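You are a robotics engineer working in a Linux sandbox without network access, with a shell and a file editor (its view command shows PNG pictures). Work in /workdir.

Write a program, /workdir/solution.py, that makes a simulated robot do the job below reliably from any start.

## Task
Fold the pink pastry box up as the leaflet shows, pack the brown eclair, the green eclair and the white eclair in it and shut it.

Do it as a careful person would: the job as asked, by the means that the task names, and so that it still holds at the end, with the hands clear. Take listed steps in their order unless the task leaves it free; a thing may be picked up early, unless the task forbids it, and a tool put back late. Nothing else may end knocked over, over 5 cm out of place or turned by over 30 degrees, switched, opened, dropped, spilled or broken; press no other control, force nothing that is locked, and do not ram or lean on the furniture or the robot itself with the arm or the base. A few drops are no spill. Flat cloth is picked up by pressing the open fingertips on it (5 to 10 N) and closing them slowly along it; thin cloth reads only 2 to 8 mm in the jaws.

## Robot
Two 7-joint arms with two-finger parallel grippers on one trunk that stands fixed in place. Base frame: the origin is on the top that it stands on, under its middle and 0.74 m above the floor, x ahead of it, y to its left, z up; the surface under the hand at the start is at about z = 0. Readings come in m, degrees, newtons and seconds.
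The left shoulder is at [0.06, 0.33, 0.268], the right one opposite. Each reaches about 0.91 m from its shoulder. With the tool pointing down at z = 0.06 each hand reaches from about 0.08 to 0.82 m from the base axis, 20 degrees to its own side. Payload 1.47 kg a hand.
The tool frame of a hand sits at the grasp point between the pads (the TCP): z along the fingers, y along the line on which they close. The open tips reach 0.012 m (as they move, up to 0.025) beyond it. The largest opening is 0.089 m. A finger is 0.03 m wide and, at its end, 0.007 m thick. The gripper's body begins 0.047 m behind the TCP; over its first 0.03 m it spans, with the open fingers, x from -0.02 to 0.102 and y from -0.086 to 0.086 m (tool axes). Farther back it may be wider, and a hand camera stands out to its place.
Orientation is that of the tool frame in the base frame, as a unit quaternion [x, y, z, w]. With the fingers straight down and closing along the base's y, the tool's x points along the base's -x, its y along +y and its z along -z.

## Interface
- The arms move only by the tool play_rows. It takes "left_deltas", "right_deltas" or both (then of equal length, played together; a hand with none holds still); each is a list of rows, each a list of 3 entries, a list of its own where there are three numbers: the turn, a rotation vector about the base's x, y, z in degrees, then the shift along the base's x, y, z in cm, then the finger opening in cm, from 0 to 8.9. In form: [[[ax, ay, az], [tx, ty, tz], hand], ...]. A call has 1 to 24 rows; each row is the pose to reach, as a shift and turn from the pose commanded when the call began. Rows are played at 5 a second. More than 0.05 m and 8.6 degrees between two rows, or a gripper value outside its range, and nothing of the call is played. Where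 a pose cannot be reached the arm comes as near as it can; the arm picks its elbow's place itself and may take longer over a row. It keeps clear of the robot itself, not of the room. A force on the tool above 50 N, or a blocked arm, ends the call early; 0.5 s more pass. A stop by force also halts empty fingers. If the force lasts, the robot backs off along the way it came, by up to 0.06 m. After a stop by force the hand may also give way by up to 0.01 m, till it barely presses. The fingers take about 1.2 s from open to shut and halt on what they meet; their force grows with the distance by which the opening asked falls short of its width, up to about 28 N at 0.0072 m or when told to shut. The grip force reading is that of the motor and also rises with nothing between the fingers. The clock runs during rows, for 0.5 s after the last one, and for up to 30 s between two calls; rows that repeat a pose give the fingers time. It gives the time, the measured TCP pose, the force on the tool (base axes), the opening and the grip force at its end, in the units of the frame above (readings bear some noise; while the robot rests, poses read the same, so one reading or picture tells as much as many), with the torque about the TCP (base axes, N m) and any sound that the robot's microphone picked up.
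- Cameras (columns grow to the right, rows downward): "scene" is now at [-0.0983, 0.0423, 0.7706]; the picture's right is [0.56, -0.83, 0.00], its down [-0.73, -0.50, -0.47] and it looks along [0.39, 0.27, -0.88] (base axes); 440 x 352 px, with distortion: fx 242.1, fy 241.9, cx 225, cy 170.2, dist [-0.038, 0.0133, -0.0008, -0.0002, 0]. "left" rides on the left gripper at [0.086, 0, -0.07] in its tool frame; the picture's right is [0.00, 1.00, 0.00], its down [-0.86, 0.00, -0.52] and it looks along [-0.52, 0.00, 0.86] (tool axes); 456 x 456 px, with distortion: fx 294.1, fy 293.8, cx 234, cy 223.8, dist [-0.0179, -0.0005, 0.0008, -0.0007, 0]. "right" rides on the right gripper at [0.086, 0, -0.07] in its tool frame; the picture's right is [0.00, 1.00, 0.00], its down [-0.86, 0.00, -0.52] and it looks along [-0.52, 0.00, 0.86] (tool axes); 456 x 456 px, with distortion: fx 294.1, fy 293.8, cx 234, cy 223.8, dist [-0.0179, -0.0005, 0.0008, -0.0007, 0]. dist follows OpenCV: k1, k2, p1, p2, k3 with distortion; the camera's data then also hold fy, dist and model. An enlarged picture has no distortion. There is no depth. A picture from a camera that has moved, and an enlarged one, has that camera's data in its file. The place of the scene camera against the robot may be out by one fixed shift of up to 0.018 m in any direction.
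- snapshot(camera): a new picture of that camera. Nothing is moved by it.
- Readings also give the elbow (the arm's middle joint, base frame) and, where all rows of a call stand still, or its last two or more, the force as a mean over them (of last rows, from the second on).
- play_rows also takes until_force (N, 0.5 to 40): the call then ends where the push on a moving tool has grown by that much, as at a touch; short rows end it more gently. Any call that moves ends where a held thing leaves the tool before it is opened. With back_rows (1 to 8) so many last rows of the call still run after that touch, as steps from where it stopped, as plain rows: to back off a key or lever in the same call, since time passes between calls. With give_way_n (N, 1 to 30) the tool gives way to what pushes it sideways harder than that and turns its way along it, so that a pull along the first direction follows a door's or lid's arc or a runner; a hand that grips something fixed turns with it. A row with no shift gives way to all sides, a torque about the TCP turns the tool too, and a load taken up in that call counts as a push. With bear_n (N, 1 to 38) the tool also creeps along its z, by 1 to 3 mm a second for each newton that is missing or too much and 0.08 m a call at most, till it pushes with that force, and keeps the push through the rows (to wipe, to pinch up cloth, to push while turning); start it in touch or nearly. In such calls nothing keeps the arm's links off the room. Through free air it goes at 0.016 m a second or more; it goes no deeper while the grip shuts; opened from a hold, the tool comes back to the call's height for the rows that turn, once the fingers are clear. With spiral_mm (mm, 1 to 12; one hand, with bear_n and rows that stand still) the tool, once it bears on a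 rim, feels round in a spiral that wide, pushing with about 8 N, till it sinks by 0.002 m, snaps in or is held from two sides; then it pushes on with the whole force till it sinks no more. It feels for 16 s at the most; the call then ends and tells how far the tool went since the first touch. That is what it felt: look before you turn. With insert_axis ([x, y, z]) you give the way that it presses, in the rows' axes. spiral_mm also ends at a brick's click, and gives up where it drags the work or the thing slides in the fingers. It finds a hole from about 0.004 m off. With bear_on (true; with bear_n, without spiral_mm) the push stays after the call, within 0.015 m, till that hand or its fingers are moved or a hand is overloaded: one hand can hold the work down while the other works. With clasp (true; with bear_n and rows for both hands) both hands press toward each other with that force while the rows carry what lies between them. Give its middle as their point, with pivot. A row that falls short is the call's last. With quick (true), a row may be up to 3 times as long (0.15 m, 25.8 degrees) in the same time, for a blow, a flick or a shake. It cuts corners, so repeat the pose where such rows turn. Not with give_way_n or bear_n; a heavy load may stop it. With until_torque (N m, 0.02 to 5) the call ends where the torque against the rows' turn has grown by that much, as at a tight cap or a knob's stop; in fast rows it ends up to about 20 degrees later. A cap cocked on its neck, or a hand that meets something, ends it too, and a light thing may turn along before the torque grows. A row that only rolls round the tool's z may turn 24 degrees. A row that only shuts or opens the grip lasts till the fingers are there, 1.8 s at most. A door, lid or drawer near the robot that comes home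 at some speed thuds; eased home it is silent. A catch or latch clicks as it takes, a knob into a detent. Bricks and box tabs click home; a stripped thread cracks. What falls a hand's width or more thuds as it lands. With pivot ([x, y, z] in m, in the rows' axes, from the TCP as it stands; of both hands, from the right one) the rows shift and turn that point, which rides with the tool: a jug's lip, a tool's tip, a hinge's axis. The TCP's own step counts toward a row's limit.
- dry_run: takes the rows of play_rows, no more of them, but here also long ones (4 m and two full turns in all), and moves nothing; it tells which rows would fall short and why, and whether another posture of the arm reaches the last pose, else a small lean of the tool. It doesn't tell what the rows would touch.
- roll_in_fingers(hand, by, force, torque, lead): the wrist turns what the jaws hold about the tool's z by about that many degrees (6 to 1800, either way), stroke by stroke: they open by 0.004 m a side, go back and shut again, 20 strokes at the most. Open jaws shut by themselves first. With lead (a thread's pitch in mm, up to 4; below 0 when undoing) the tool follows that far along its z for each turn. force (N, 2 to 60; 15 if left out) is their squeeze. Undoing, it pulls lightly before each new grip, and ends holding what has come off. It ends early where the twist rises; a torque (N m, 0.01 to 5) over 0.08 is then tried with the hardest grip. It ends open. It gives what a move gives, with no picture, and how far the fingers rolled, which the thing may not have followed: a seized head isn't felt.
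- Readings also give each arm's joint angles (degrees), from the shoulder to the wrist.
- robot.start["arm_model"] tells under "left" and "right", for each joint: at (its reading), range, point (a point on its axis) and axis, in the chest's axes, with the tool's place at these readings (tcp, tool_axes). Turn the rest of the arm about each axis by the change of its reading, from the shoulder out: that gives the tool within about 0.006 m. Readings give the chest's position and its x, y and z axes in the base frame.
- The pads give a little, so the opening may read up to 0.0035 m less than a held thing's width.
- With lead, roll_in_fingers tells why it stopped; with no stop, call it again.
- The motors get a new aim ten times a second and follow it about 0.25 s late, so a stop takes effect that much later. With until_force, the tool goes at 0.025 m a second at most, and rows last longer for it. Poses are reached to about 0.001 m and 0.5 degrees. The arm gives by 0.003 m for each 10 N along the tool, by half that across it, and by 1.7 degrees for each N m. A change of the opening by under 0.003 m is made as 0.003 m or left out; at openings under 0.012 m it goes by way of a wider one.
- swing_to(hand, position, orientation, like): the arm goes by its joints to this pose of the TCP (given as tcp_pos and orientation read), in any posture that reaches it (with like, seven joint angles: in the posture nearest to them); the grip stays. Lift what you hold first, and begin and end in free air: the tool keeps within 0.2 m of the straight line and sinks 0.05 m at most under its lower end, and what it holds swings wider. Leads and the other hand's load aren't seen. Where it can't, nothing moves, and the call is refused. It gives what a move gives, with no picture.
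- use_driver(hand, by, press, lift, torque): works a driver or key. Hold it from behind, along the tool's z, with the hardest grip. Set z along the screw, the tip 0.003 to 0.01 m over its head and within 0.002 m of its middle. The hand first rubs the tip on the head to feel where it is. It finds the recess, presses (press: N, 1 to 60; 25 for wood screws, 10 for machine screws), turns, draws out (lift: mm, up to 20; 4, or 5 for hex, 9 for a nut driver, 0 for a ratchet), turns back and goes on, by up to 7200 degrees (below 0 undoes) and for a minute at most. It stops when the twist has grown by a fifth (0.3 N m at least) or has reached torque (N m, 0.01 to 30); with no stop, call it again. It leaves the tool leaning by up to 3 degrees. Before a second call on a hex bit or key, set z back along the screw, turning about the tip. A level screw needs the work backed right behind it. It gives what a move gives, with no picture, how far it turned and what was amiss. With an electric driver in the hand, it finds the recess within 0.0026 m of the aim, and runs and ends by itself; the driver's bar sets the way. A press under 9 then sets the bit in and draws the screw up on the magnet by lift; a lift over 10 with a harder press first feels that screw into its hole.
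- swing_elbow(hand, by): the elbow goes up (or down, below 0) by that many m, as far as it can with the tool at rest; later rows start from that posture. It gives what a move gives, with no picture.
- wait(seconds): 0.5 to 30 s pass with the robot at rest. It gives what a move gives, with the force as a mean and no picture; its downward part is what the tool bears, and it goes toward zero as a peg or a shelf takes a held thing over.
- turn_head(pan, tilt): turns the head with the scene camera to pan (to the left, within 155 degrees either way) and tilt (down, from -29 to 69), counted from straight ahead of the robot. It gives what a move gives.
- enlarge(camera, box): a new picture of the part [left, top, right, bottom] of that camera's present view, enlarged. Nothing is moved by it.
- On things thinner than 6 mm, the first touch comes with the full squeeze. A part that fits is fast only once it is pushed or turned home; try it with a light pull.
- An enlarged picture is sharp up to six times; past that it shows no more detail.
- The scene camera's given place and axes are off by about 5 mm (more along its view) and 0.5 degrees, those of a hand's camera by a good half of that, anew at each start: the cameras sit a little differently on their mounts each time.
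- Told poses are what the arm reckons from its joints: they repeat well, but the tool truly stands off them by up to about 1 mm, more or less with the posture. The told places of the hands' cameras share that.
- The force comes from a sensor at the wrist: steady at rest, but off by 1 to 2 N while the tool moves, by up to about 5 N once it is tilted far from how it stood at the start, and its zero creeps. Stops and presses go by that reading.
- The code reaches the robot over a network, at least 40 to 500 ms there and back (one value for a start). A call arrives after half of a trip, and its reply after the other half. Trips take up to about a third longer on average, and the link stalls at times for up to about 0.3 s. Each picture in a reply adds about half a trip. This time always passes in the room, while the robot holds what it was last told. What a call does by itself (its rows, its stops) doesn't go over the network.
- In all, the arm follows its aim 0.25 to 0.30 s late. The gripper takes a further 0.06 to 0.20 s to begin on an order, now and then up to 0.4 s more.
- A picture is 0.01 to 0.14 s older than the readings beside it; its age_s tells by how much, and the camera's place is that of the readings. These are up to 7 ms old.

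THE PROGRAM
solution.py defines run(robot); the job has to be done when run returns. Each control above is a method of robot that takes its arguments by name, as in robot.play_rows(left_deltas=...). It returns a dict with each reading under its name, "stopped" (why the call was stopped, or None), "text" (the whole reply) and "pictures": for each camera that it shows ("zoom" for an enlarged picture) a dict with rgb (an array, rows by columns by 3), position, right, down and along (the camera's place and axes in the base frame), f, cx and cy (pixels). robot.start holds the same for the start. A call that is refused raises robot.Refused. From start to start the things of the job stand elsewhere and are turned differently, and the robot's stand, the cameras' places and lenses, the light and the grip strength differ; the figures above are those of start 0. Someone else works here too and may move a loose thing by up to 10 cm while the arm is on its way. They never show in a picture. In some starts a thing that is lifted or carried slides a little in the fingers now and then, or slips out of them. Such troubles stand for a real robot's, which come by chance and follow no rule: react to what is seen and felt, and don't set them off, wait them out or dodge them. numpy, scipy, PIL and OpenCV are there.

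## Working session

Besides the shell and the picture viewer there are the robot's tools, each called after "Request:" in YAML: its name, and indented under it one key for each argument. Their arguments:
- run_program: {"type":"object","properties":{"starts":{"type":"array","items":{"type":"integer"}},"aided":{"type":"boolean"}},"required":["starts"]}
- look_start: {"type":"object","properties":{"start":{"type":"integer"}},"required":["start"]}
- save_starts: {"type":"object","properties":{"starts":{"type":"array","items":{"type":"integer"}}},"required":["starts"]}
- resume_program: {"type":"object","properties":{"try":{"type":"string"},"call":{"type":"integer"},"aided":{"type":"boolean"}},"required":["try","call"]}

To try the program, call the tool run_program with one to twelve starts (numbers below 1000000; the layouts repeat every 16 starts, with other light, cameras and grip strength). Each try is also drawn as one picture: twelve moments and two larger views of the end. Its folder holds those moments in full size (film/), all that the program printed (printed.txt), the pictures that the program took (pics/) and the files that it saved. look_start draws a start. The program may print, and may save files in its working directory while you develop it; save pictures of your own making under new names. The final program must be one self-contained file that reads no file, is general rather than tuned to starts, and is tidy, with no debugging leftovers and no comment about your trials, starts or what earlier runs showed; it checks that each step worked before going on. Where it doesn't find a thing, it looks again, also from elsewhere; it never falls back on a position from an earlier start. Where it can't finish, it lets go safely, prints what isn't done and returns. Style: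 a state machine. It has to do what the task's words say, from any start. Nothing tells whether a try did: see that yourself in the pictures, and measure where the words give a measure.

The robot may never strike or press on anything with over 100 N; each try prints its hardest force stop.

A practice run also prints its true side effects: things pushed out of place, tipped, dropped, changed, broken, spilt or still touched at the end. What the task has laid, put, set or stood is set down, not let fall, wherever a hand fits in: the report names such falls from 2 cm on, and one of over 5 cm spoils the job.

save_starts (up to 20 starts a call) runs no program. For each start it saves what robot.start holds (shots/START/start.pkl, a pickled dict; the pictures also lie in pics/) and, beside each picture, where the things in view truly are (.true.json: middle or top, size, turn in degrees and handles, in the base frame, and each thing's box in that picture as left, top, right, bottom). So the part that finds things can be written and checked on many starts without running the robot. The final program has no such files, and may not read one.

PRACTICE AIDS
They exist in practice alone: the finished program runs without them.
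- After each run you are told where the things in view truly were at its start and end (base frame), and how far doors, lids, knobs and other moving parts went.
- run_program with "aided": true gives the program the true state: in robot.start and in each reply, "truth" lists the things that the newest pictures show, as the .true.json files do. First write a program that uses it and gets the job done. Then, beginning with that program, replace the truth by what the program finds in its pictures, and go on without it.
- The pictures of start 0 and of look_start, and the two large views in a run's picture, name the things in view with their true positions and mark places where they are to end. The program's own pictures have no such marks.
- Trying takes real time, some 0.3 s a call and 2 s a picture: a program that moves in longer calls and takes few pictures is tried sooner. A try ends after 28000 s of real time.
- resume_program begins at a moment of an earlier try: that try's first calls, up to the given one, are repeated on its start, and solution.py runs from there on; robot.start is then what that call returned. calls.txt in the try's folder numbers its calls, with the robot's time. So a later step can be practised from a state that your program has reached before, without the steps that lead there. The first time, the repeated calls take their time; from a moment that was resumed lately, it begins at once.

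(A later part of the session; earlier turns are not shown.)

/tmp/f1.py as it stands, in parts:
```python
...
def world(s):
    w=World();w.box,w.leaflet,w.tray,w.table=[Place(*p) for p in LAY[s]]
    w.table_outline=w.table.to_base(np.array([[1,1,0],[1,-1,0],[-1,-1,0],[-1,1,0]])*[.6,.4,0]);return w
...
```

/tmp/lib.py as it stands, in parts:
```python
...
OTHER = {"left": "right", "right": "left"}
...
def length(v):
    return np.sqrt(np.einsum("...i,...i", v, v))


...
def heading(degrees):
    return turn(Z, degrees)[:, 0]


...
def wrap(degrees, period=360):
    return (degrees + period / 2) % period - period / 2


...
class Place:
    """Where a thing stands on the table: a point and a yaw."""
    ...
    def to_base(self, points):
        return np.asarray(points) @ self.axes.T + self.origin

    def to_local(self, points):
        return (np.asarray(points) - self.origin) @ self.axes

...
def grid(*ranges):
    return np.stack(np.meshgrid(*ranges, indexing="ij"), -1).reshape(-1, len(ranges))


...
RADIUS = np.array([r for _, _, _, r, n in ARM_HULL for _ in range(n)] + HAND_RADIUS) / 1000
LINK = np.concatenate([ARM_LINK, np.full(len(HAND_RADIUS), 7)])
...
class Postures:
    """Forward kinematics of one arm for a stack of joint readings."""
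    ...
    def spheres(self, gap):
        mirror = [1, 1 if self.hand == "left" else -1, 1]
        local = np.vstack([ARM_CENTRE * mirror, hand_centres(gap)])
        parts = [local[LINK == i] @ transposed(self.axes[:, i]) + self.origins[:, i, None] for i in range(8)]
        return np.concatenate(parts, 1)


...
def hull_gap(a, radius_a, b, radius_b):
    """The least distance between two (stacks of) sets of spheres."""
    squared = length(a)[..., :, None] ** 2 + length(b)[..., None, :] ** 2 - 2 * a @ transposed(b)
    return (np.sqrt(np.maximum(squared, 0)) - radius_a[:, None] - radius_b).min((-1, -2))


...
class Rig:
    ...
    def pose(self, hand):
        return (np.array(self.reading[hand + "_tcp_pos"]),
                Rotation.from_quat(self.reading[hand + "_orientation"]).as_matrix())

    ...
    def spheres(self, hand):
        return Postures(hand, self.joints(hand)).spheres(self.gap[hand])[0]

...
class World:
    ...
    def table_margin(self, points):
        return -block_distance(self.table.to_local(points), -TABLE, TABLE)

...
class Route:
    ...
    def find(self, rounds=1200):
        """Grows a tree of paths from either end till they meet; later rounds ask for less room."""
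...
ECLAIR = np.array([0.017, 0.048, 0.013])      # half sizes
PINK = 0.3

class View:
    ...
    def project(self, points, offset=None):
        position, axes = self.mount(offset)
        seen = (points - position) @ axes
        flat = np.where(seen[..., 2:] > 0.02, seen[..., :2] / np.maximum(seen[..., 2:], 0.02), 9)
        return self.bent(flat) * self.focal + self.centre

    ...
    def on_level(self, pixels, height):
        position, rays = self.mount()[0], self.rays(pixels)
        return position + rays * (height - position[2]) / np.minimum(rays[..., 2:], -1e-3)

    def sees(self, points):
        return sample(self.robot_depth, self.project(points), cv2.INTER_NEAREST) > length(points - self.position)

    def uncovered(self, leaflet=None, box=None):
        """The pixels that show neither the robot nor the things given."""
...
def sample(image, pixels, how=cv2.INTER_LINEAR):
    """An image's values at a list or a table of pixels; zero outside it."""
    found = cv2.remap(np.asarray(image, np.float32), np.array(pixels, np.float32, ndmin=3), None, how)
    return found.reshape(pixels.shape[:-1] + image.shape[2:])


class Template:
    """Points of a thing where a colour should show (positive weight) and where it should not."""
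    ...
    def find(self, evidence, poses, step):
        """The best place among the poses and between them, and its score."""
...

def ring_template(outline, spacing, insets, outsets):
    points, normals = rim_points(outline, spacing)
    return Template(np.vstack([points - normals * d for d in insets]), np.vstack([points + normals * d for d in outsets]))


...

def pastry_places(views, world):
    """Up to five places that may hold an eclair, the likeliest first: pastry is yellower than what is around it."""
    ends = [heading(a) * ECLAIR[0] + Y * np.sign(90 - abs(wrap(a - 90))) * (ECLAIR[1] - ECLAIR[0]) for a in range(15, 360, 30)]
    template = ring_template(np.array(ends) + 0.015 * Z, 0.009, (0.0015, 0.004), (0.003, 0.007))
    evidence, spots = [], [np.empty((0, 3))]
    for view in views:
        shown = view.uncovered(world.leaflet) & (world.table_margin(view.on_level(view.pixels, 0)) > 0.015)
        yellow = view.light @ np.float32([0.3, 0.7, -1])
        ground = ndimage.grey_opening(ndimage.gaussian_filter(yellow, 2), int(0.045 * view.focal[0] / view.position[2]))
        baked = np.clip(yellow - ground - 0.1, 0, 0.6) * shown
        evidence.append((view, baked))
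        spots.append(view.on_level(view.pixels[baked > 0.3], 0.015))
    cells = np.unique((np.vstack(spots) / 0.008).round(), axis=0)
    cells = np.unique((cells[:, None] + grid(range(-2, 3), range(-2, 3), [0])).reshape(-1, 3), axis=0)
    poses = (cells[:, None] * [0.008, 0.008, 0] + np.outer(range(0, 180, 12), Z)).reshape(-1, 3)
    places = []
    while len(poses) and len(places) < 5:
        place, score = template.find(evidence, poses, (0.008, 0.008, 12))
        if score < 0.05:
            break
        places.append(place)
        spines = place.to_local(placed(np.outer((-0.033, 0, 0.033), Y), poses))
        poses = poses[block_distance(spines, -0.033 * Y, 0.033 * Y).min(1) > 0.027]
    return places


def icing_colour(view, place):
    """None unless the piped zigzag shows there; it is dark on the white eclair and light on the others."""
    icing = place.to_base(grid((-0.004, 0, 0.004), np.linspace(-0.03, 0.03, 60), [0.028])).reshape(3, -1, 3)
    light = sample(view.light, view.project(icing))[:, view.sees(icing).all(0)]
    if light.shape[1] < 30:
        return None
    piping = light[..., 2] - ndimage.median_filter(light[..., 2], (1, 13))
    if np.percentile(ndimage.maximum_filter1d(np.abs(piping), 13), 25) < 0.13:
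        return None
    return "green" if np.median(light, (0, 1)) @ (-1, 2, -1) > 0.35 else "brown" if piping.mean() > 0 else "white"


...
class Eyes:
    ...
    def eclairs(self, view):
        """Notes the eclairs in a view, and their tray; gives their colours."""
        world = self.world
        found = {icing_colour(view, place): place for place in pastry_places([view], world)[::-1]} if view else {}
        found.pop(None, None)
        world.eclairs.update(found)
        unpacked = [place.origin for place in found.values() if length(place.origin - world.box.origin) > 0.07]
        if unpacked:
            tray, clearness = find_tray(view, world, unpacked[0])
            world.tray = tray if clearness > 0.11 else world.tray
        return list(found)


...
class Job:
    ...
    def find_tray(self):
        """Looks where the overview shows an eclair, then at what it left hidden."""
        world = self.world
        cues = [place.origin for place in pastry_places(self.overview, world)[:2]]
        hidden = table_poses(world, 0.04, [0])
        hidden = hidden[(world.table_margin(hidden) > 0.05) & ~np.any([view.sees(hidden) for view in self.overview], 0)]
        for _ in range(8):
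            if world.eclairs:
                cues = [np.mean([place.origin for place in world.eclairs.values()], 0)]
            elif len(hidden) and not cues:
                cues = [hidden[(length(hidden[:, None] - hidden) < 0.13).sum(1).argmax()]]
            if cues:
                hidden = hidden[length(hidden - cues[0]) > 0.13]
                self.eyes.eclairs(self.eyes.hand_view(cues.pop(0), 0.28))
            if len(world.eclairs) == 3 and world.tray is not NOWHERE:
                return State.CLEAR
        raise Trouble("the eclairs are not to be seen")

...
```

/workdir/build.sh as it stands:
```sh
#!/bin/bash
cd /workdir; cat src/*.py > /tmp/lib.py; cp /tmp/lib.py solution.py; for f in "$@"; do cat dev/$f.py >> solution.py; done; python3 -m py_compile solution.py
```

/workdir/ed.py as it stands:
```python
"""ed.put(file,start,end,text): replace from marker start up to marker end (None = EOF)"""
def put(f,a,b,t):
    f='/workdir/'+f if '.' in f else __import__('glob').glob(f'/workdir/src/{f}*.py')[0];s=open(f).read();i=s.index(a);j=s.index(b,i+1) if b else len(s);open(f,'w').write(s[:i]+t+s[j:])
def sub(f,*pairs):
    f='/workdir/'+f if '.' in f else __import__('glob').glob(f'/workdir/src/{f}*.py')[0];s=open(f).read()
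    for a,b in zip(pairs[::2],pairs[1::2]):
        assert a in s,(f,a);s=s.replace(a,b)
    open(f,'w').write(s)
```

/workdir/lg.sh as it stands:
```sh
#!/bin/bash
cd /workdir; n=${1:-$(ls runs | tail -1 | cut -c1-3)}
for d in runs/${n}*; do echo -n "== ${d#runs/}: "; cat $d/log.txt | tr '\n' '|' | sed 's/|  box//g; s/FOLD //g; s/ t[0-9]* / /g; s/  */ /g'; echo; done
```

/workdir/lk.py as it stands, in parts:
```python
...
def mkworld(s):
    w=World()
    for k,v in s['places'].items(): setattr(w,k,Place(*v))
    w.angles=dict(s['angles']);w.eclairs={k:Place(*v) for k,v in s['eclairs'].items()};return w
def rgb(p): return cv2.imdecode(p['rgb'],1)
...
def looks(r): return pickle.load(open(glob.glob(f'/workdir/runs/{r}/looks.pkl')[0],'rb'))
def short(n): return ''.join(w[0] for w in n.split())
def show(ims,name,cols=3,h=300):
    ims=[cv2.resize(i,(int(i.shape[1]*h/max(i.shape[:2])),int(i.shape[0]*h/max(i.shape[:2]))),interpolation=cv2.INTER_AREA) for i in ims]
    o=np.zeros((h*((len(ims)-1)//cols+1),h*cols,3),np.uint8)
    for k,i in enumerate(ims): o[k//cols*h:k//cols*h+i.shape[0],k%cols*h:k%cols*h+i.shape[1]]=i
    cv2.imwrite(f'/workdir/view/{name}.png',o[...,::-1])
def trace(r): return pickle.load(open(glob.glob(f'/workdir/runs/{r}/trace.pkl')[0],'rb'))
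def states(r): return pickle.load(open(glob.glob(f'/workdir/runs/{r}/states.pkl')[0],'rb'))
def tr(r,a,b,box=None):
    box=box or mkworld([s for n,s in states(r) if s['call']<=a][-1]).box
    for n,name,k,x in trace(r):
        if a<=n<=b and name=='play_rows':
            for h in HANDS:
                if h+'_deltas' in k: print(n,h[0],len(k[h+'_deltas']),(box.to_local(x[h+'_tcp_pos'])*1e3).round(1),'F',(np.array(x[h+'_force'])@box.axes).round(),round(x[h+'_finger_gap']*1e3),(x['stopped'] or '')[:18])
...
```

```bash
cd /workdir; ./lg.sh; tail -c 500 /tmp/d.out
```

```text
== 065_start0: SURVEY #0 | (121 189 143.3) (281 21 -130.5) (297 99 -135.0)|FIND_TRAY #16 | ecl wbg|CLEAR #21 | lf (280 23 -130.8) 7| lf (497 413 -129.0) 9|CALIBRATE #41 |#67 ls 2 ls=70 |SHIFT #93 |#116 rs 2 rs=70 |#140 lbe 2 ls=65 lbe=81 |#160 rbe 3 rbe=83 |#176 lfe 2 lfe=73 |SHIFT #206 ls=70 |#230 rfe 2 rfe=72 |#264 fw 2 fw=50 iw=24 |#305 iw 4| heard click, click fw=89 wt=90 iw=100 ls=88 lfe=90 rs=89 rfe=84 |#342 lf 2 wt=81 rfe=90 lf=46 v7|#388 rlw 1 rlw=85 |#415 llw 1 llw=84 |SHIFT #439 |#463 bw 3 bw=15 |SHIFT #489 |#509 bw 4|TROUBLE an arm came to another posture than planned fold:2273 take_places:730 travel:2443 travel:720 swing:449|RECOVER #515 |#518 bw 3 bw=35 |SHIFT #540 |PICK #564 |TROUBLE an arm came to another posture than planned pick:2285 take_places:730 travel:2443 travel:720 swing:449|RECOVER #567 |FIND_ECLAIR #570 | ecl | ecl | ecl wbg|PICK #585 | ecl bwg|CARRY #600 |FIND_ECLAIR #611 | ecl b (39 2 -0.1)|PICK #612 | ecl wg|CARRY #627 |FIND_ECLAIR #638 | ecl bg (39 4 -0.5) (-39 2 -0.1)|#639 ftle 0 ERR(0 3 0.1)|PICK #654 | ecl w|CARRY #672 |FIND_ECLAIR #683 | ecl wbg (-2 0 4.8) (50 1 2.1) (-50 1 -0.9)|SHIFT #684 |#711 l 1 bw=87 l=92 lf=68 ERRlf-19 rbe-10|RESTORE #745 | lf (497 411 -130.0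)| lf (496 414 -128.2) 11| lf (295 27 -128.0) 9|RETIRE #768 |END real 2475 left 0|
== 065_start1: SURVEY #0 | (204 -131 -20.0) (-125 -284 89.2) (-40 -170 90.0)|FIND_TRAY #17 | ecl wbg|CLEAR #23 |CALIBRATE #23 |#47 rs 1 rs=71 |#72 ls 2 ls=70 |SHIFT #101 |#118 rbe 1 rs=64 rbe=80 |#136 lbe 2 lbe=82 |#153 rfe 1 rfe=75 |#169 lfe 2 lfe=76 |#188 fw 1 fw=49 iw=26 rs=69 |#214 iw 2| heard click, click fw=89 wt=85 iw=32 ls=89 lfe=91 rs=90 ERRiw-67 rfe-14|#241 llw 1 iw=99 rfe=90 llw=84 |#266 lf 2 lf=47 |#295 rlw 1 rlw=86 |SHIFT #316 |#336 bw 1 bw=13 |#360 bw 1 bw=35 |SHIFT #380 rbe=85 |PICK #399 | ecl bwg|CARRY #418 |FIND_ECLAIR #430 | ecl b (39 5 -0.4)|SHIFT #431 |TROUBLE no place on the table serves for the next step shift:2252|RECOVER #431 |SHIFT #434 |TROUBLE no place on the table serves for the next step shift:2252|RECOVER #434 |SHIFT #437 |TROUBLE no place on the table serves for the next step shift:2252|RECOVER #437 |SHIFT #440 |TROUBLE no place on the table serves for the next step shift:2252|END real 3790 left 4|
== 065_start3: SURVEY #0 | (86 -158 -26.8) (-209 -169 79.0) (-150 -180 90.0)|FIND_TRAY #17 | ecl bg| ecl wbg|CLEAR #29 |CALIBRATE #29 |SHIFT #58 |#72 ls 2 ls=71 |#99 rs 1 rs=71 |SHIFT #122 |#145 rbe 2 rbe=80 |#167 lbe 2 lbe=85 |#188 rfe 1 rfe=70 |SHIFT #207 |#228 lfe 2 lfe=72 v5|#271 fw 2 fw=50 iw=24 |#300 iw 3 wt=41 iw=64 lfe=83 rfe=87 ERRrfe+11 v7|TROUBLE folding the inner wall has not worked fold:2278|RECOVER #347 rs=76 ERRrfe+11|#350 iw 3 ERRrfe+11 fw=25 wt=15 iw=82 lfe=74 rfe=64 |TROUBLE folding the inner wall has not worked fold:2278|RECOVER #380 |#383 iw 4|TROUBLE stopped in row 22 (right hand): the force on the tool passed its limit at 54 N (the readings are from after th fold:2276 do:1476|RECOVER #397 fw=48 rs=71 ERRfw+34|#404 iw 4|TROUBLE an arm came to another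 posture than planned fold:2273 take_places:730 travel:2443 travel:720 swing:449|END real 1567 left 11|
== 065_start4: SURVEY #0 | (138 194 178.9) (429 257 -92.0) (345 170 -90.0)|FIND_TRAY #18 | ecl wbg|CLEAR #24 | lf (426 263 -91.5) 3| lf (484 536 -93.2) 23|CALIBRATE #43 |#67 ls 2 ls=70 |SHIFT #96 |#120 rs 1 rs=71 |#149 lbe 1 ls=64 lbe=82 |#165 rbe 0 rbe=82 |#181 lfe 1 lfe=74 |SHIFT #203 ls=70 |#222 rfe 2 rfe=75 |#247 fw 1 (315 132 -158.4) fw=49 iw=29 |#273 iw 3| heard click, click fw=88 wt=88 iw=102 ls=90 lfe=85 rs=90 rfe=90 |#310 lf 1 wt=81 lf=48 |#339 llw 1 llw=83 |#361 rlw 2 rlw=87 |#384 bw 1|TROUBLE stopped in row 5 (left hand): the force on the tool passed its limit at 65 N (the readings are from after the fold:2276 hold:1188 touch_down:1158 through:425|RECOVER #397 |#402 bw 1 bw=13 |#426 bw 1 bw=36 |PICK #447 | ecl bwg|CARRY #463 |FIND_ECLAIR #475 | ecl b (40 3 -0.5)|PICK #476 | ecl wg|CARRY #491 |FIND_ECLAIR #503 | ecl bg (39 4 -1.2) (-39 1 0.3)|#504 ftle 0|TROUBLE an arm came to another posture than planned fold:2273 take_places:730 travel:2443 travel:720 swing:449|RECOVER #506 |#509 ftle 1|SHIFT #526 |TROUBLE the fingers met the box too early shift:2247 do:1883|RECOVER #534 |PICK #539 | ecl |TROUBLE the white eclair is not where it was pick:2288|RECOVER #551 |FIND_ECLAIR #554 | ecl | ecl w|PICK #561 | ecl w|CARRY #574 |FIND_ECLAIR #586 | ecl wgb (-3 3 -0.1) (47 3 1.8) (-52 -1 -1.6)|SHIFT #587 |#612 l 2|TROUBLE an arm came to another posture than planned fold:2273 take_places:730 travel:2443 travel:720 swing:445 swing:449|RECOVER #621 v5|#632 l 2|TROUBLE an arm came to another posture than planned fold:2273 take_places:730 travel:2443 travel:720 swing:449|RECOVER #639 v5|#650 l 2 bw=86 l=100 lf=65 ERRlf-22|RESTORE #681 | lf (465 546 -90.0)| lf (461 540 -88.2) 7|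 lf (430 251 -87.0) 7|RETIRE #707 |END real 2361 left 0|
l has not worked fold:2278|RECOVER |iw 3|TROUBLE folding the inner wall has not worked fold:2278|RECOVER |iw 4|lf 1  |SHIFT |rlw 2  |llw 2  |bw 3  |bw 2  |SHIFT |TROUBLE no place on the table serves for the next step shift:2252|RECOVER |SHIFT |TROUBLE no place on the table serves for the next step shift:2252|RECOVER |SHIFT |TROUBLE no place on the table serves for the next step shift:2252|RECOVER |SHIFT |TROUBLE no place on the table serves for the next step shift:2252|END t665 real 710 left 5|
```

```bash
cd /workdir
ls runs/065_start0/film | tr '\n' ' '; ./py <<'E'
f=sorted(glob.glob('runs/065_start0/film/*'))+sorted(glob.glob('runs/065_start4/film/*'))
show([cv2.imread(x)[...,::-1] for x in f if 'end' in x][:4],'a',4,330)
for r in ('065_start0','065_start3','065_start4'):
  last=None
  for n,name,k,x in trace(r):
    if name in('swing_to','refused') and last and 'like' in k:
        h=k['hand'];d=np.array(x[h+'_joint angles'])-k['like']
        e=length(Postures(h,np.array(k['like'])).spheres(0)-Postures(h,np.array(x[h+'_joint angles'])).spheres(0))[0,LINK>2].max()
        if name=='refused' or e>.025: print(r[-1],n,name[:3],h[0],np.int32(last[h+'_joint angles']),np.int32(k['like']),np.int32(d) if name!='refused' else '',np.int32(Postures(h,np.array(k['like'])).tcp[0]*100))
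    if 'left_joint angles' in x: last=x
E
```

```text
00_0s.png 01_21s.png 02_97s.png 03_136s.png 04_217s.png 05_342s.png 06_503s.png 07_780s.png 08_940s.png 09_1100s.png 10_1354s.png 11_1563s.png Traceback (most recent call last):
  File "/tmp/_s.py", line 3, in <module>
    show([cv2.imread(x)[...,::-1] for x in f if 'end' in x][:4],'a',4,330)
    ~~~~^^^^^^^^^^^^^^^^^^^^^^^^^^^^^^^^^^^^^^^^^^^^^^^^^^^^^^^^^^^^^^^^^^
  File "/workdir/lk.py", line 17, in show
    cv2.imwrite(f'/workdir/view/{name}.png',o[...,::-1])
    ~~~~~~~~~~~^^^^^^^^^^^^^^^^^^^^^^^^^^^^^^^^^^^^^^^^^
cv2.error: OpenCV(4.12.0) /io/opencv/modules/imgcodecs/src/loadsave.cpp:1146: error: (-215:Assertion failed) !_img.empty() in function 'imwrite'
```

View /workdir/view/a.png

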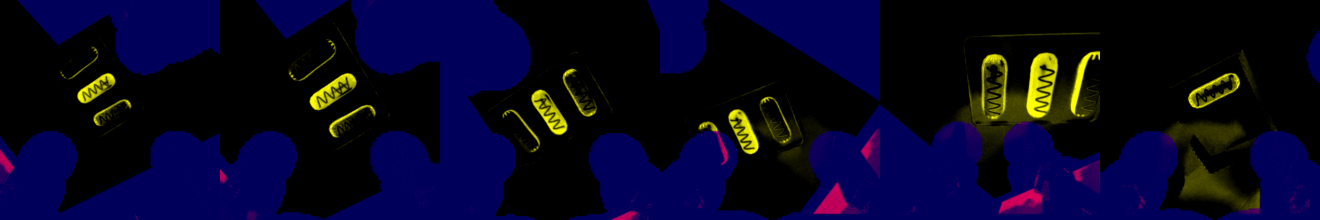

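```bash
cd /workdir; cat >> lk.py <<'E'
def swings(*runs):
  for r in runs:
    last=None
    for n,name,k,x in trace(r):
      if name in('swing_to','refused') and last and 'like' in k:
        h=k['hand'];q=np.array(k['like']);got=np.array(x[h+'_joint angles'])
        e=length(Postures(h,q).spheres(0)-Postures(h,got).spheres(0))[0,LINK>2].max()
        yield dict(r=r,n=n,h=h,a=np.array(last[h+'_joint angles']),q=q,got=got,refused=name=='refused',bad=name=='refused' or e>.025,o=np.array(x[OTHER[h]+'_joint angles']),last=last,x=x)
      if 'left_tcp_pos' in x: last=x
E
./py <<'E'
im=cv2.imread('runs/065_start0/film.png');print(im.shape);cv2.imwrite('view/a.png',cv2.resize(im[-im.shape[0]*2//5:],None,fx=.7,fy=.7,interpolation=cv2.INTER_AREA))
for s in swings('065_start0','065_start1','065_start3','065_start4'):
    if s['bad']: print(s['r'][-1],s['n'],s['h'][0],*np.int32(s['a']),'>',*np.int32(s['q']),'REF' if s['refused'] else np.int32(s['got']-s['q']),np.int32(Postures(s['h'],s['q']).tcp[0]*100))
E
```

```text
(1000, 1280, 3)
0 515 l 22 -24 1 92 33 97 90 > 33 -24 0 111 66 64 99 [ -62   64  114  -42  103 -122 -133] [33 -5 58]
0 567 l 27 -28 -12 87 21 97 -47 > 39 -33 -25 100 42 64 -42 [-33   5  16  -2  18  13  -8] [43 18 68]
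3 412 r 98 -46 -60 160 -58 51 61 > 92 -71 -50 165 -47 80 76 [-4  3  3  0  3 -4 -3] [ 23 -18  14]
4 506 l 128 -39 -76 116 106 -32 16 > 104 -35 -61 108 85 0 17 [-12  11   3   0   9  11   0] [60  8 55]
4 618 l 16 -25 0 75 0 129 -149 > 37 -29 -20 96 34 98 -136 REF [32 13 59]
4 620 l 37 -29 -19 96 34 98 -137 > 59 -34 -39 116 70 66 -124 REF [41  9 61]
4 621 l 37 -29 -19 96 34 98 -137 > 48 -31 -29 106 52 82 -130 [-40   7  22  -1  16  16  -7] [35 10 61]
4 639 l 37 -28 -18 96 33 99 -80 > 57 -32 -36 118 66 67 -23 [-38   9  23  -1  13  17  -4] [40  7 58]
```

View /workdir/view/a.png

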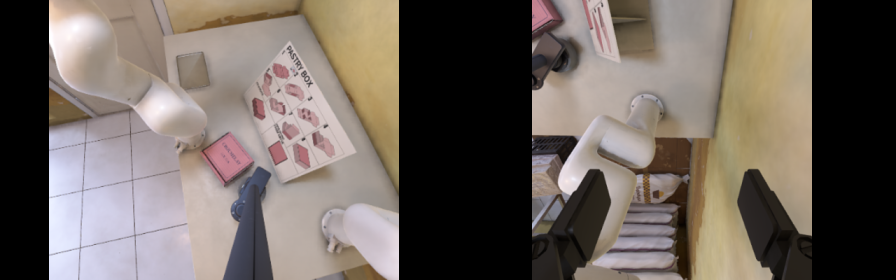

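```bash
cd /workdir; ./py <<'E'
S=list(swings('064_start1','064_start4','065_start0','065_start1','065_start3','065_start4'));print(len(S))
c=np.array([42,-30,-20,105,50,75])
def wrist(s): return Postures(s['h'],s['q']).spheres(0)[0,30]
for s in sorted(S,key=lambda s:length(s['q'][:6]-c))[:30]:
    sp=Postures(s['h'],s['q']).spheres(0);o=Postures(OTHER[s['h']],s['o']).spheres(0)[0]
    print('BAD' if s['bad'] else '   ',s['r'][-1],s['h'][0],*np.int32(s['q']),np.int32(np.abs(s['got']-s['q']).max()),'oth',int(hull_gap(sp[:,LINK>2],RADIUS[LINK>2],o,RADIUS)[0]*1e3),'pan',int(s['x']['head pan, tilt'][0]))
E
```

```text
1122
BAD 4 l 48 -31 -29 106 52 82 -130 40 oth 395 pan -4
BAD 0 l 39 -33 -25 100 42 64 -42 33 oth 261 pan 32
    4 l 23 -29 -24 102 51 59 -33 0 oth 292 pan 40
    0 l 32 -22 2 102 43 70 -53 0 oth 178 pan 32
    4 l 60 -31 -29 92 42 64 -152 0 oth 293 pan 40Traceback (most recent call last):
  File "/tmp/_s.py", line 7, in <module>
    print('BAD' if s['bad'] else '   ',s['r'][-1],s['h'][0],*np.int32(s['q']),np.int32(np.abs(s['got']-s['q']).max()),'oth',int(hull_gap(sp[:,LINK>2],RADIUS[LINK>2],o,RADIUS)[0]*1e3),'pan',int(s['x']['head pan, tilt'][0]))
                                                                                                                                                                                                 ~~~~~~^^^^^^^^^^^^^^^^^^
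KeyError: 'head pan, tilt'
```

```bash
cd /workdir; ./py <<'E'
S=list(swings('064_start1','064_start4','065_start0','065_start1','065_start3','065_start4'))
c=np.array([45,-30,-20,110,55,72])
for s in sorted(S,key=lambda s:length(s['q'][:6]-c))[:26]:
    a=Postures(s['h'],s['q']);sp=a.spheres(0)[0]
    print('BAD' if s['bad'] else '   ',s['r'][-1],s['h'][0],*np.int32(s['q']),'d',np.int32(np.abs(s['a']-s['q']).max()),'z',a.tool[0,:,2].round(2),'x',a.tool[0,2,0].round(2),np.int32(a.tcp[0]*100))
E
```

```text
BAD 4 l 48 -31 -29 106 52 82 -130 d 17 z [-0.11 -0.94 -0.34] x 0.52 [35 10 61]
BAD 0 l 39 -33 -25 100 42 64 -42 d 32 z [ 0.4  -0.86 -0.32] x 0.92 [43 18 68]
BAD 4 l 57 -32 -36 118 66 67 -23 d 57 z [-0.06 -0.99 -0.08] x 0.4 [40  7 58]
    4 l 23 -29 -24 102 51 59 -33 d 23 z [ 0.6  -0.77 -0.24] x 0.84 [49 26 67]
BAD 0 l 33 -24 0 111 66 64 99 d 33 z [-0.08 -0.94 -0.33] x -0.94 [33 -5 58]
    4 l 60 -31 -29 92 42 64 -152 d 32 z [ 0.15 -0.96 -0.24] x -0.16 [38  9 73]
    0 l 32 -22 2 102 43 70 -53 d 29 z [ 0.   -0.78 -0.62] x 0.78 [33 -3 57]
BAD 4 l 59 -34 -39 116 70 66 -124 d 35 z [-0.02 -1.    0.03] x 0.82 [41  9 61]
BAD 4 l 37 -29 -20 96 34 98 -136 d 35 z [-0.08 -0.71 -0.7 ] x 0.25 [32 13 59]
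    4 l 37 -29 -20 96 34 98 -136 d 17 z [-0.08 -0.71 -0.7 ] x 0.25 [32 13 59]
    4 l 40 -29 1 84 63 60 109 d 34 z [-0.06 -1.   -0.05] x -0.91 [19 -1 85]
BAD 4 l 21 -28 -16 93 34 83 -50 d 46 z [ 0.36 -0.7  -0.62] x 0.78 [41 20 64]
    4 l 21 -28 -16 93 34 83 -50 d 23 z [ 0.36 -0.7  -0.62] x 0.78 [41 20 64]
    4 l 37 -28 -18 96 33 98 -80 d 57 z [-0.09 -0.67 -0.73] x 0.67 [32 13 57]
    4 l 35 -30 -16 83 38 49 106 d 39 z [ 0.64 -0.77 -0.04] x -0.81 [41 19 85]
    0 l 41 -21 3 115 65 41 -54 d 28 z [ 0.11 -0.93 -0.34] x 0.89 [ 35 -10  54]
    4 l 18 -23 -8 103 53 100 -27 d 26 z [-0.21 -0.8  -0.56] x 0.46 [33  8 56]
    4 l 35 -29 4 91 30 86 -124 d 43 z [ 0.04 -0.65 -0.75] x 0.06 [23  0 62]
BAD 4 l 55 -34 9 108 61 43 -103 d 43 z [-0.18 -0.97 -0.18] x 0.65 [ 12 -11  70]
    3 r 24 -42 8 124 43 84 0 d 49 z [-0.15  0.62 -0.77] x 0.21 [21 -2 46]
BAD 4 l 25 -31 -32 112 69 36 -16 d 46 z [ 0.85 -0.53  0.03] x 0.39 [54 38 66]
    4 l 25 -31 -32 112 69 36 -16 d 24 z [ 0.85 -0.53  0.03] x 0.39 [54 38 66]
    4 l 17 -16 -16 135 34 76 97 d 27 z [-0.21 -0.62 -0.76] x -0.52 [38 19 25]
    4 l 54 -14 -35 123 18 81 126 d 24 z [-0.36 -0.35 -0.87] x -0.19 [37 14 27]
    4 l 22 -20 -25 133 62 39 88 d 37 z [ 0.6  -0.63 -0.49] x -0.87 [56 27 36]
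    0 l 22 -24 0 93 33 97 91 d 32 z [-0.04 -0.57 -0.82] x -0.51 [30  6 57]
```

```bash
cd /workdir; cat >> lk.py <<'E'
def ang(r,a,b,names='ls rs lfe rfe lbe rbe fw wt iw'):
    for l in looks(r):
        if a<=l['before']['call']<=b and l.get('true'):
            t=l['true'];print(l['before']['call'],l['kind'][:4],((l['after']['places']['box']-t['places']['box'])*[1e3,1e3,1]).round(1),(t['places']['box']*[1e3,1e3,1]).round(1),*[f"{short(n)}{v:.0f}" for n,v in t['angles'].items() if short(n) in names.split()])
def pics(r,a,b): return [rgb(p) for l in looks(r) for p in l['pics'] if a<=p['call']<=b]
E
./py <<'E'
ang('065_start3',290,350);tr('065_start3',308,335)
ang('065_start1',205,240);tr('065_start1',220,238)
show(pics('065_start3',300,347),'a',5,250)
E
```

```text
297 box [-1.1 -0.5  0.2] [182.1 -32.7 360.8] fw50 wt1 iw22 ls68 lfe74 lbe83 rs68 rfe70 rbe80
315 conf [-0.6 -1.1 -0. ] [182.1 -32.7 360.8] fw50 wt1 iw22 ls68 lfe74 lbe83 rs68 rfe70 rbe80
333 box [-0.7 -0.1  0.2] [179.8 -38.2 361.8] fw50 wt33 iw70 ls73 lfe77 lbe81 rs74 rfe75 rbe78
347 box [-0.7 -0.3  0. ] [179.8 -38.2 361.8] fw50 wt33 iw70 ls73 lfe77 lbe81 rs74 rfe75 rbe78
319 l 8 [ 1.1 71.3 68.3] F [1. 0. 5.] 54 
320 r 24 [-34.6 -42.9 109.9] F [ 0. -1.  2.] 0 
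321 r 24 [-33.8 -62.4  51.2] F [-1.  5. 11.] 17 
322 r 2 [-34.  -64.8  49.5] F [1. 3. 8.] 14 
323 l 4 [ 0.8 70.8 92.7] F [1. 0. 0.] 53 
324 l 1 [ 0.9 70.8 92.7] F [ 1.  0. -0.] 0 
329 l 2 [ 74.8 -65.2  85.7] F [ 0.  0. -1.] 0 
330 l 10 [ 74.9 -62.9  76.1] F [-1.  1. 31.] 0 
331 l 3 [ 75.1 -64.6 108.1] F [ 0.  0. -1.] 0 
332 r 1 [-34.5 -66.1  47.5] F [0. 1. 1.] 30 
333 r 3 [-34.5 -66.6 107. ] F [ 0.  1. -0.] 30 
211 box [0.5 0.2 0.1] [253.3 -63.1 367.8] fw50 wt3 iw23 ls69 lfe76 lbe81 rs68 rfe75 rbe80
220 conf [ 0.4 -0.4 -0.2] [253.2 -63.1 367.9] fw50 wt3 iw23 ls69 lfe76 lbe81 rs68 rfe75 rbe80
238 box [ 0.2  0.3 -0. ] [252.5 -64.1 367.7] fw90 wt80 iw100 ls89 lfe90 lbe80 rs89 rfe90 rbe79
224 l 8 [ 1.1 72.5 68.1] F [-1.  0.  3.] 52 
225 r 24 [-35.9 -43.2 109.7] F [-1. -2.  2.] 0 
226 r 24 [-34.7 -62.8  50.6] F [ 0.  4. 10.] 16 
227 r 2 [-34.6 -65.3  49. ] F [1. 2. 8.] 13 
228 l 4 [ 0.1 71.4 92.5] F [-1.  0. -1.] 55 
229 l 1 [ 0.5 71.4 92.5] F [-0.  0. -1.] 0 
234 l 2 [ 73.8 -64.1  85.4] F [ 2. -0.  1.] 0 
235 l 11 [ 74.4 -61.6  74.4] F [ 2.  0. 31.] 0 
236 l 4 [ 73.8 -64.3 107. ] F [ 3. -0.  1.] 0 
237 r 1 [-35.4 -66.3  46.8] F [-0.  0.  0.] 30 
238 r 3 [-35.4 -66.8 106.8] F [-0.  0.  0.] 30 
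```

View /workdir/view/a.png

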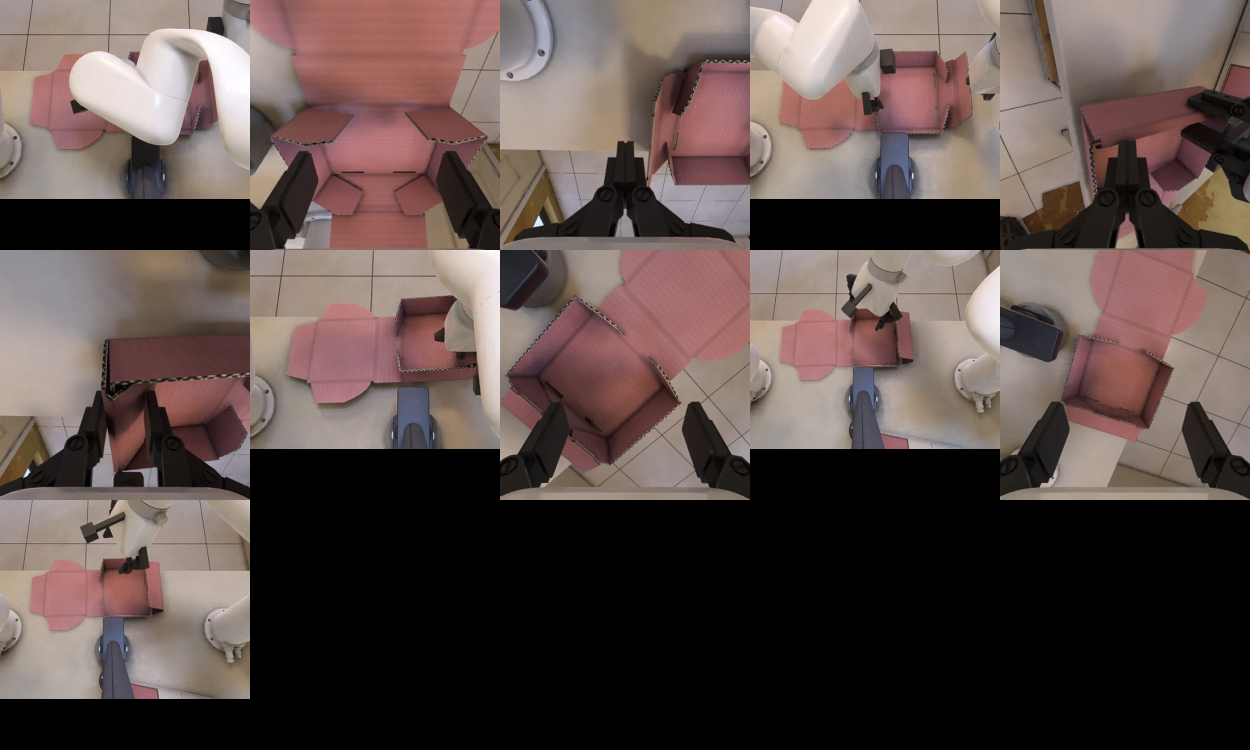

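```bash
cd /workdir; ./py <<'E'
r='065_start4'
def tl(r,n,h):
    x=[t[3] for t in trace(r) if t[0]<=n and 'left_orientation' in t[3]][-1];b=mkworld([s for _,s in states(r) if s['call']<=n][-1]).box
    print(n,h,(b.to_local(x[h+'_tcp_pos'])*1e3).round(),(b.axes.T@Rotation.from_quat(x[h+'_orientation']).as_matrix()).T[[0,2]].round(2).tolist())
ang(r,380,402,'fw bw');tr(r,385,399);tl(r,396,'left')
ang(r,522,540,'fw bw');tr(r,505,536);tl(r,533,'left');tl(r,533,'right')
show(pics(r,392,396)+pics(r,530,533)+pics(r,551,551)+pics(r,569,569),'a',4,250)
E
```

```text
381 box [ 0.5 -1.  -0.1] [315.3 134.8 200.7] fw89 bw-0
393 conf [-0.5 -0.7 -0.1] [315.3 134.9 200.7] fw90 bw-0
399 box [-0.4 -0.5 -0.1] [321.9 130.8 201.1] fw89 bw-0
385 r 1 [-53.8 266.7 106.5] F [-0. -1. -0.] 24 
397 l 5 [-24.7 -59.7  73.7] F [0. 1. 2.] 0 stopped in row 5 (
398 l 1 [-24.5 -58.7  74.9] F [1. 1. 3.] 8 
399 l 4 [ -24.3 -100.9  129.3] F [ 1.  1. -1.] 8 
396 left [-20. -92. 101.] [[1.0, 0.0, -0.0], [-0.0, 0.57, -0.82]]
523 box [-0.2  0.6 -0. ] [322.2 130.7 201.2] fw90 bw36
530 conf [-0.4  0.4 -0. ] [322.3 130.6 201.2] fw90 bw36
536 box [-1.2 -0.5  0. ] [322.2 130.6 201.1] fw90 bw36
510 l 1 [-254.   144.4  559.4] F [-0.  0. -1.] 0 
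519 l 4 [-1.4  0.8 55.1] F [ 1.  1. -1.] 0 
520 l 2 [-1.2  0.4 31.4] F [ 1.  1. -0.] 0 
521 l 1 [-1.3  0.1 30.5] F [ 0.  0. -0.] 38 
522 l 1 [-1.3  0.1 30.5] F [ 0.  1. -0.] 30 
523 l 6 [ -1.1   0.8 130.8] F [ 0.  0. -0.] 30 
527 l 1 [ -1.    0.8 130.3] F [ 1.  0. -0.] 50 
534 l 3 [-87.5   0.1  51.7] F [1. 1. 1.] 50 stopped in row 3 (
535 l 1 [-87.4   0.1  51.6] F [ 1.  1. -0.] 58 
536 l 4 [-86.9   0.1 122.1] F [ 1.  1. -1.] 58 
533 left [-87.   0. 105.] [[0.0, 1.0, 0.0], [-0.0, 0.0, -1.0]]
533 right [200. 358. 588.] [[0.81, 0.59, 0.0], [0.0, -0.0, -1.0]]
```

View /workdir/view/a.png

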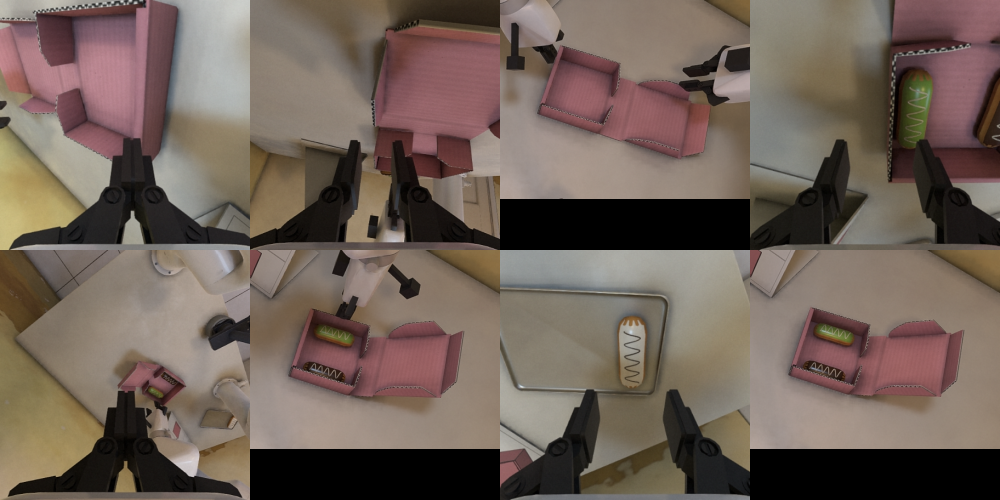

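```bash
cd /workdir; ./py <<'E'
ims=[]
for r,c in (('065_start4',551),('065_start4',555),('065_start3',17)):
  l=[l for l in looks(r) if l['kind']=='eclairs' and l['pics'] and l['pics'][-1]['call']>=c][0]
  w=mkworld(l['before']);p=l['pics'][-1];v=V(p,l['before']['offsets'])
  print([(q.pose.round(3),icing_colour(v,q)) for q in pastry_places([v],w)],[t['centre'] for t in p['truth'] if t['name']=='eclair'])
  shown=v.uncovered(w.leaflet)&(w.table_margin(v.on_level(v.pixels,0))>.015)
  y=v.light@np.float32([.3,.7,-1]);b=np.clip(y-ndimage.grey_opening(ndimage.gaussian_filter(y,2),int(.045*v.focal[0]/v.position[2]))-.1,0,.6)
  ims+=[rgb(p),np.uint8(np.stack([b/.6*255,b/.6*255*shown,(~shown)*90],-1))]
show(ims,'a',6,200)
E
```

```text
[(array([  0.082,   0.587, 174.375]), None), (array([ 0.071,  0.535, 52.125]), None), (array([  0.124,   0.569, 142.125]), None)] [[0.277, 0.111, 0.016], [0.37, 0.149, 0.016], [0.096, 0.583, 0.017]]
[(array([ 0.082,  0.587, -5.625]), None), (array([ 0.071,  0.535, 51.75 ]), None), (array([  0.126,   0.574, 144.75 ]), None)] [[0.277, 0.111, 0.016], [0.37, 0.149, 0.016], [0.096, 0.583, 0.017]]
[(array([  0.117,  -0.552, 152.25 ]), 'green'), (array([  0.058,  -0.522, 149.625]), 'brown'), (array([  0.174,  -0.582, 156.   ]), None), (array([  0.039,  -0.504, 150.375]), None), (array([  0.133,  -0.608, 148.5  ]), None)] [[0.06, -0.521, 0.017], [0.119, -0.551, 0.017], [0.178, -0.581, 0.017]]
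```

View /workdir/view/a.png

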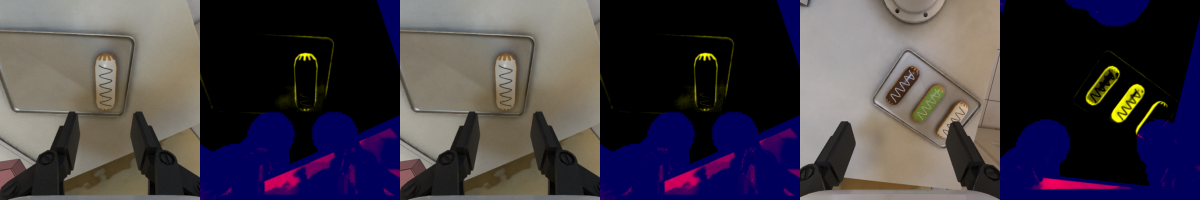

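```bash
cd /workdir; python3 - <<'E'
from ed import *
put('e','def pastry_places','    cells = np.unique((np.vstack','''def pastry_places(views, world):
    """Places that may hold an eclair, the likeliest first: by pastry's yellow and by patches of dark piping."""
    ends = [heading(a) * ECLAIR[0] + Y * np.sign(180 - a) * (ECLAIR[1] - ECLAIR[0]) for a in range(15, 360, 30)]
    template = ring_template(np.array(ends) + 0.015 * Z, 0.009, (0.001, 0.0035), (0.003, 0.007), ICING[1, ::5])
    evidence, spots = [], [np.empty((0, 3))]
    for view in views:
        shown = view.uncovered(world.leaflet) & (world.table_margin(view.on_level(view.pixels, 0)) > 0.015)
        yellow, centimetre = view.light @ np.float32([0.3, 0.7, -1]), int(0.011 * view.focal[0] / view.position[2])
        baked = yellow - ndimage.grey_opening(ndimage.gaussian_filter(yellow, 2), 4 * centimetre) - 0.1
        lines = ndimage.black_tophat(view.light[..., 2], centimetre // 2 + 1)
        piped = ndimage.grey_opening(ndimage.grey_closing(lines, centimetre * 3 // 2), centimetre) - 0.1
        evidence.append((view, np.clip(np.maximum(baked, piped), 0, 0.6) * shown))
        spots.append(view.on_level(view.pixels[shown & (baked > 0.3)], 0.015))
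''')
sub('e','def ring_template(outline, spacing, insets, outsets):','def ring_template(outline, spacing, insets, outsets, middle=()):',
'Template(np.vstack([points - normals * d for d in insets]), np.vstack([points + normals * d for d in outsets]))','Template(np.vstack([points - normals * d for d in insets] + list(middle)),\n                    np.vstack([points + normals * d for d in outsets]))',
'PINK = 0.3','ICING = grid((-0.004, 0, 0.004), np.linspace(-0.03, 0.03, 60), [0.028]).reshape(3, -1, 3)\nPINK = 0.3',
'place.to_base(grid((-0.004, 0, 0.004), np.linspace(-0.03, 0.03, 60), [0.028])).reshape(3, -1, 3)','place.to_base(ICING)')
E
./build.sh k; cat > /tmp/te.py <<'E'
rows=[];miss=[];cue=[]
for r in sorted(glob.glob('runs/0[5-9]*/looks.pkl')):
  r=r.split('/')[1];LK=looks(r)
  for k,l in enumerate(x for x in LK if x['kind']=='eclairs'):
    if not l['pics'] or l['pics'][-1]['camera']=='scene' or not l['pics'][-1]['truth']: continue
    w=mkworld(l['before']);p=l['pics'][-1];v=V(p,l['before']['offsets'])
    T=[t for t in p['truth'] if t['name']=='eclair'];got=set()
    if k==0 and LK[0]['kind']=='survey' and T:
        cue.append([int(min(length(q.origin[:2]-t['centre'][:2]) for t in T)*100) for q in pastry_places([V(x,l['before']['offsets']) for x in LK[0]['pics']],w)[:2]])
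    for pl in pastry_places([v],w):
        c=icing_colour(v,pl)
        if not c: continue
        d=[length(pl.origin[:2]-t['centre'][:2]) for t in T]+[9];i=np.argmin(d);got.add(i)
        rows.append((d[i]<.012,c,f'{r}.{k}',d[i]*1e3,abs(wrap(pl.yaw-T[i]['yaw'],180)) if T else 0))
    miss+=[f'{r}.{k}' for i,t in enumerate(T) if i not in got and v.sees(Place(*t['centre'][:2],t['yaw']).to_base(ICING*[4,1.6,1])).mean()>.9]
for ok in (True,False):
  for c in ('brown','green','white'):
    a=np.array([x[3:] for x in rows if x[0]==ok and x[1]==c])
    if len(a): print(ok,c,len(a),a.mean(0).round(1),a.max(0).round(1))
print(miss,cue)
E
./py < /tmp/te.py
```

```text
True brown 58 [1.1 0.8] [5.6 8. ]
True green 42 [1.5 0.4] [3.3 2.2]
True white 40 [2.4 1.4] [ 9.2 11.4]
False brown 6 [24.   3.1] [35.3  8.2]
False white 3 [33.7  4.5] [40.8 12.4]
[] [[0, 0], [2], [], [0, 0], [2], [], [3, 4], [], [0, 0], [3, 2], [2, 0], []]
```

```bash
cd /workdir; python3 - <<'E'
from ed import *
put('e','    icing = place.to_base(ICING)','    return "green" if','''    light = sample(view.light, view.project(place.to_base(ICING)))
    piping = light[..., 2] - ndimage.median_filter(light[..., 2], (1, 13))
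    clearness = np.percentile(ndimage.maximum_filter1d(np.abs(piping), 13), 25)
    if clearness < 0.13 or view.sees(place.to_base(ICING * (4, 1.6, 0.7))).mean() < 0.88:
        return None
''')
E
./build.sh k; sed -i 's/if k==0 and/if 0 and/; s/^print(miss,cue)/print(miss,[x for x in rows if x[3]>4 or x[4]>3.5])/' /tmp/te.py; ./py < /tmp/te.py | sed 's/\(\.[0-9]\)[0-9]*,/\1,/g'
```

```text
True brown 58 [1.1 0.8] [5.6 8. ]
True green 42 [1.5 0.4] [3.3 2.2]
True white 37 [2.5 1.3] [ 9.2 11.4]
False brown 6 [24.   3.1] [35.3  8.2]
False white 2 [40.6  0.6] [40.8  0.6]
[] [(False, 'white', '058_start4.0', 40.3, 0.625), (False, 'brown', '058_start4.1', 22.8, 2.75), (False, 'white', '060_start4.0', 40.7, 0.625), (False, 'brown', '060_start4.1', 12.8, 0.25), (False, 'brown', '060_start4.2', 16.6, 0.875), (True, 'white', '060_start4.3', 4.1, 2.375), (True, 'white', '060_start4.4', 9.1, 11.375), (False, 'brown', '064_start4.1', 22.7, 3.125), (False, 'brown', '064_start4.10', 33.7, 3.25), (True, 'brown', '064_start4.19', 5.5, 8.0), (False, 'brown', '065_start0.0', 35.2, 8.25), (True, 'white', '065_start0.9', 3.7, 7.125), (True, 'white', '065_start3.1', 4.9, 0.0), (True, 'white', '065_start4.9', 6.7, 7.125)]
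```

```bash
cd /workdir; python3 - <<'E'
from ed import *
put('e','def pastry_places','        if score < 0.05','''def pastry_places(views, world, cell):
    """Places that may hold an eclair, the likeliest first: pastry is yellower than what is around it."""
    ends = [heading(a) * ECLAIR[0] + Y * np.sign(180 - a) * (ECLAIR[1] - ECLAIR[0]) for a in range(15, 360, 30)]
    template = ring_template(np.array(ends) + 0.015 * Z, 0.009, (0.0005, 0.003), (0.003, 0.007))
    evidence, spots = [], [np.empty((0, 3))]
    for view in views:
        shown = view.uncovered(world.leaflet) & (world.table_margin(view.on_level(view.pixels, 0)) > 0.015)
        yellow, span = view.light @ np.float32([0.3, 0.7, -1]), int(0.045 * view.focal[0] / view.position[2])
        baked = np.clip(yellow - ndimage.grey_opening(ndimage.gaussian_filter(yellow, 2), span) - 0.1, 0, 0.6) * shown
        evidence.append((view, baked))
        spots.append(view.on_level(view.pixels[baked > 0.3], 0.015))
    cells = np.unique((np.vstack(spots) / cell).round(), axis=0)
    nearby = np.arange(-round(0.016 / cell), round(0.016 / cell) + 1)
    cells = np.unique((cells[:, None] + grid(nearby, nearby, [0])).reshape(-1, 3), axis=0)
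    poses = (cells[:, None] * [cell, cell, 0] + np.outer(range(0, 180, 9), Z)).reshape(-1, 3)
    places = []
    while len(poses) and len(places) < 5:
        place, score = template.find(evidence, poses, (cell, cell, 9))
''')
sub('e','def ring_template(outline, spacing, insets, outsets, middle=()):','def ring_template(outline, spacing, insets, outsets):',
' + list(middle)),\n                    np.vstack','), np.vstack')
sub('h','pastry_places([view], world)','pastry_places([view], world, 0.004)')
sub('j','pastry_places(self.overview, world)','pastry_places(self.overview, world, 0.008)')
E
./build.sh k; sed -i 's/if 0 and/if k==0 and/; s/^print(miss,/print(miss,cue,/; s/\[v\],w)/[v],w,.004)/; s/\]\],w)\[:2\]/]],w,.008)[:2]/' /tmp/te.py; time ./py < /tmp/te.py | sed 's/\(\.[0-9]\)[0-9]*,/\1,/g'
```

```text
True brown 63 [1.  0.7] [3.5 2.1]
True green 41 [1.6 0.4] [3.3 1.7]
True white 37 [2.1 0.8] [4.3 3.5]
['058_start4.0', '060_start4.2', '065_start4.7'] [[0, 0], [0, 4], [], [0, 0], [0, 2], [], [4, 4], [], [0, 0], [4, 4], [0, 4], []] [(True, 'white', '060_start4.0', 4.0, 3.5), (True, 'white', '064_start4.0', 4.2, 3.5)]
real	1m9.689s
user	1m8.168s
sys	0m1.468s
```

```bash
cd /workdir; ./py <<'E'
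for r,k in (('058_start4',0),('060_start4',2),('065_start4',7)):
  l=[l for l in looks(r) if l['kind']=='eclairs'][k]
  w=mkworld(l['before']);p=l['pics'][-1];v=V(p,l['before']['offsets'])
  print(p['call'],[(np.int32(q.pose*[1e3,1e3,1]).tolist(),icing_colour(v,q)) for q in pastry_places([v],w,.004)],[(t['centre'][:2],v.sees(Place(*t['centre'][:2],t['yaw']).to_base(ICING*[4,1.6,.7])).mean().round(2)) for t in p['truth'] if t['name']=='eclair'])
E
```

```text
22 [([149, 545, 141], 'green'), ([197, 505, 144], None), ([64, 587, 29], None), ([191, 448, 66], None), ([123, 550, 149], None)] [([0.2, 0.502], 0.27), ([0.148, 0.542], 1.0), ([0.096, 0.583], 1.0)]
423 [([147, 542, 140], None), ([200, 501, 137], 'brown'), ([98, 583, 144], 'white'), ([220, 481, 132], None), ([111, 640, 57], None)] [([0.2, 0.502], 1.0), ([0.148, 0.542], 0.99), ([0.096, 0.583], 0.96)]
561 [([86, 595, 113], None)] [([0.277, 0.111], 0.0), ([0.37, 0.149], 0.0), ([0.096, 0.583], 1.0)]
```

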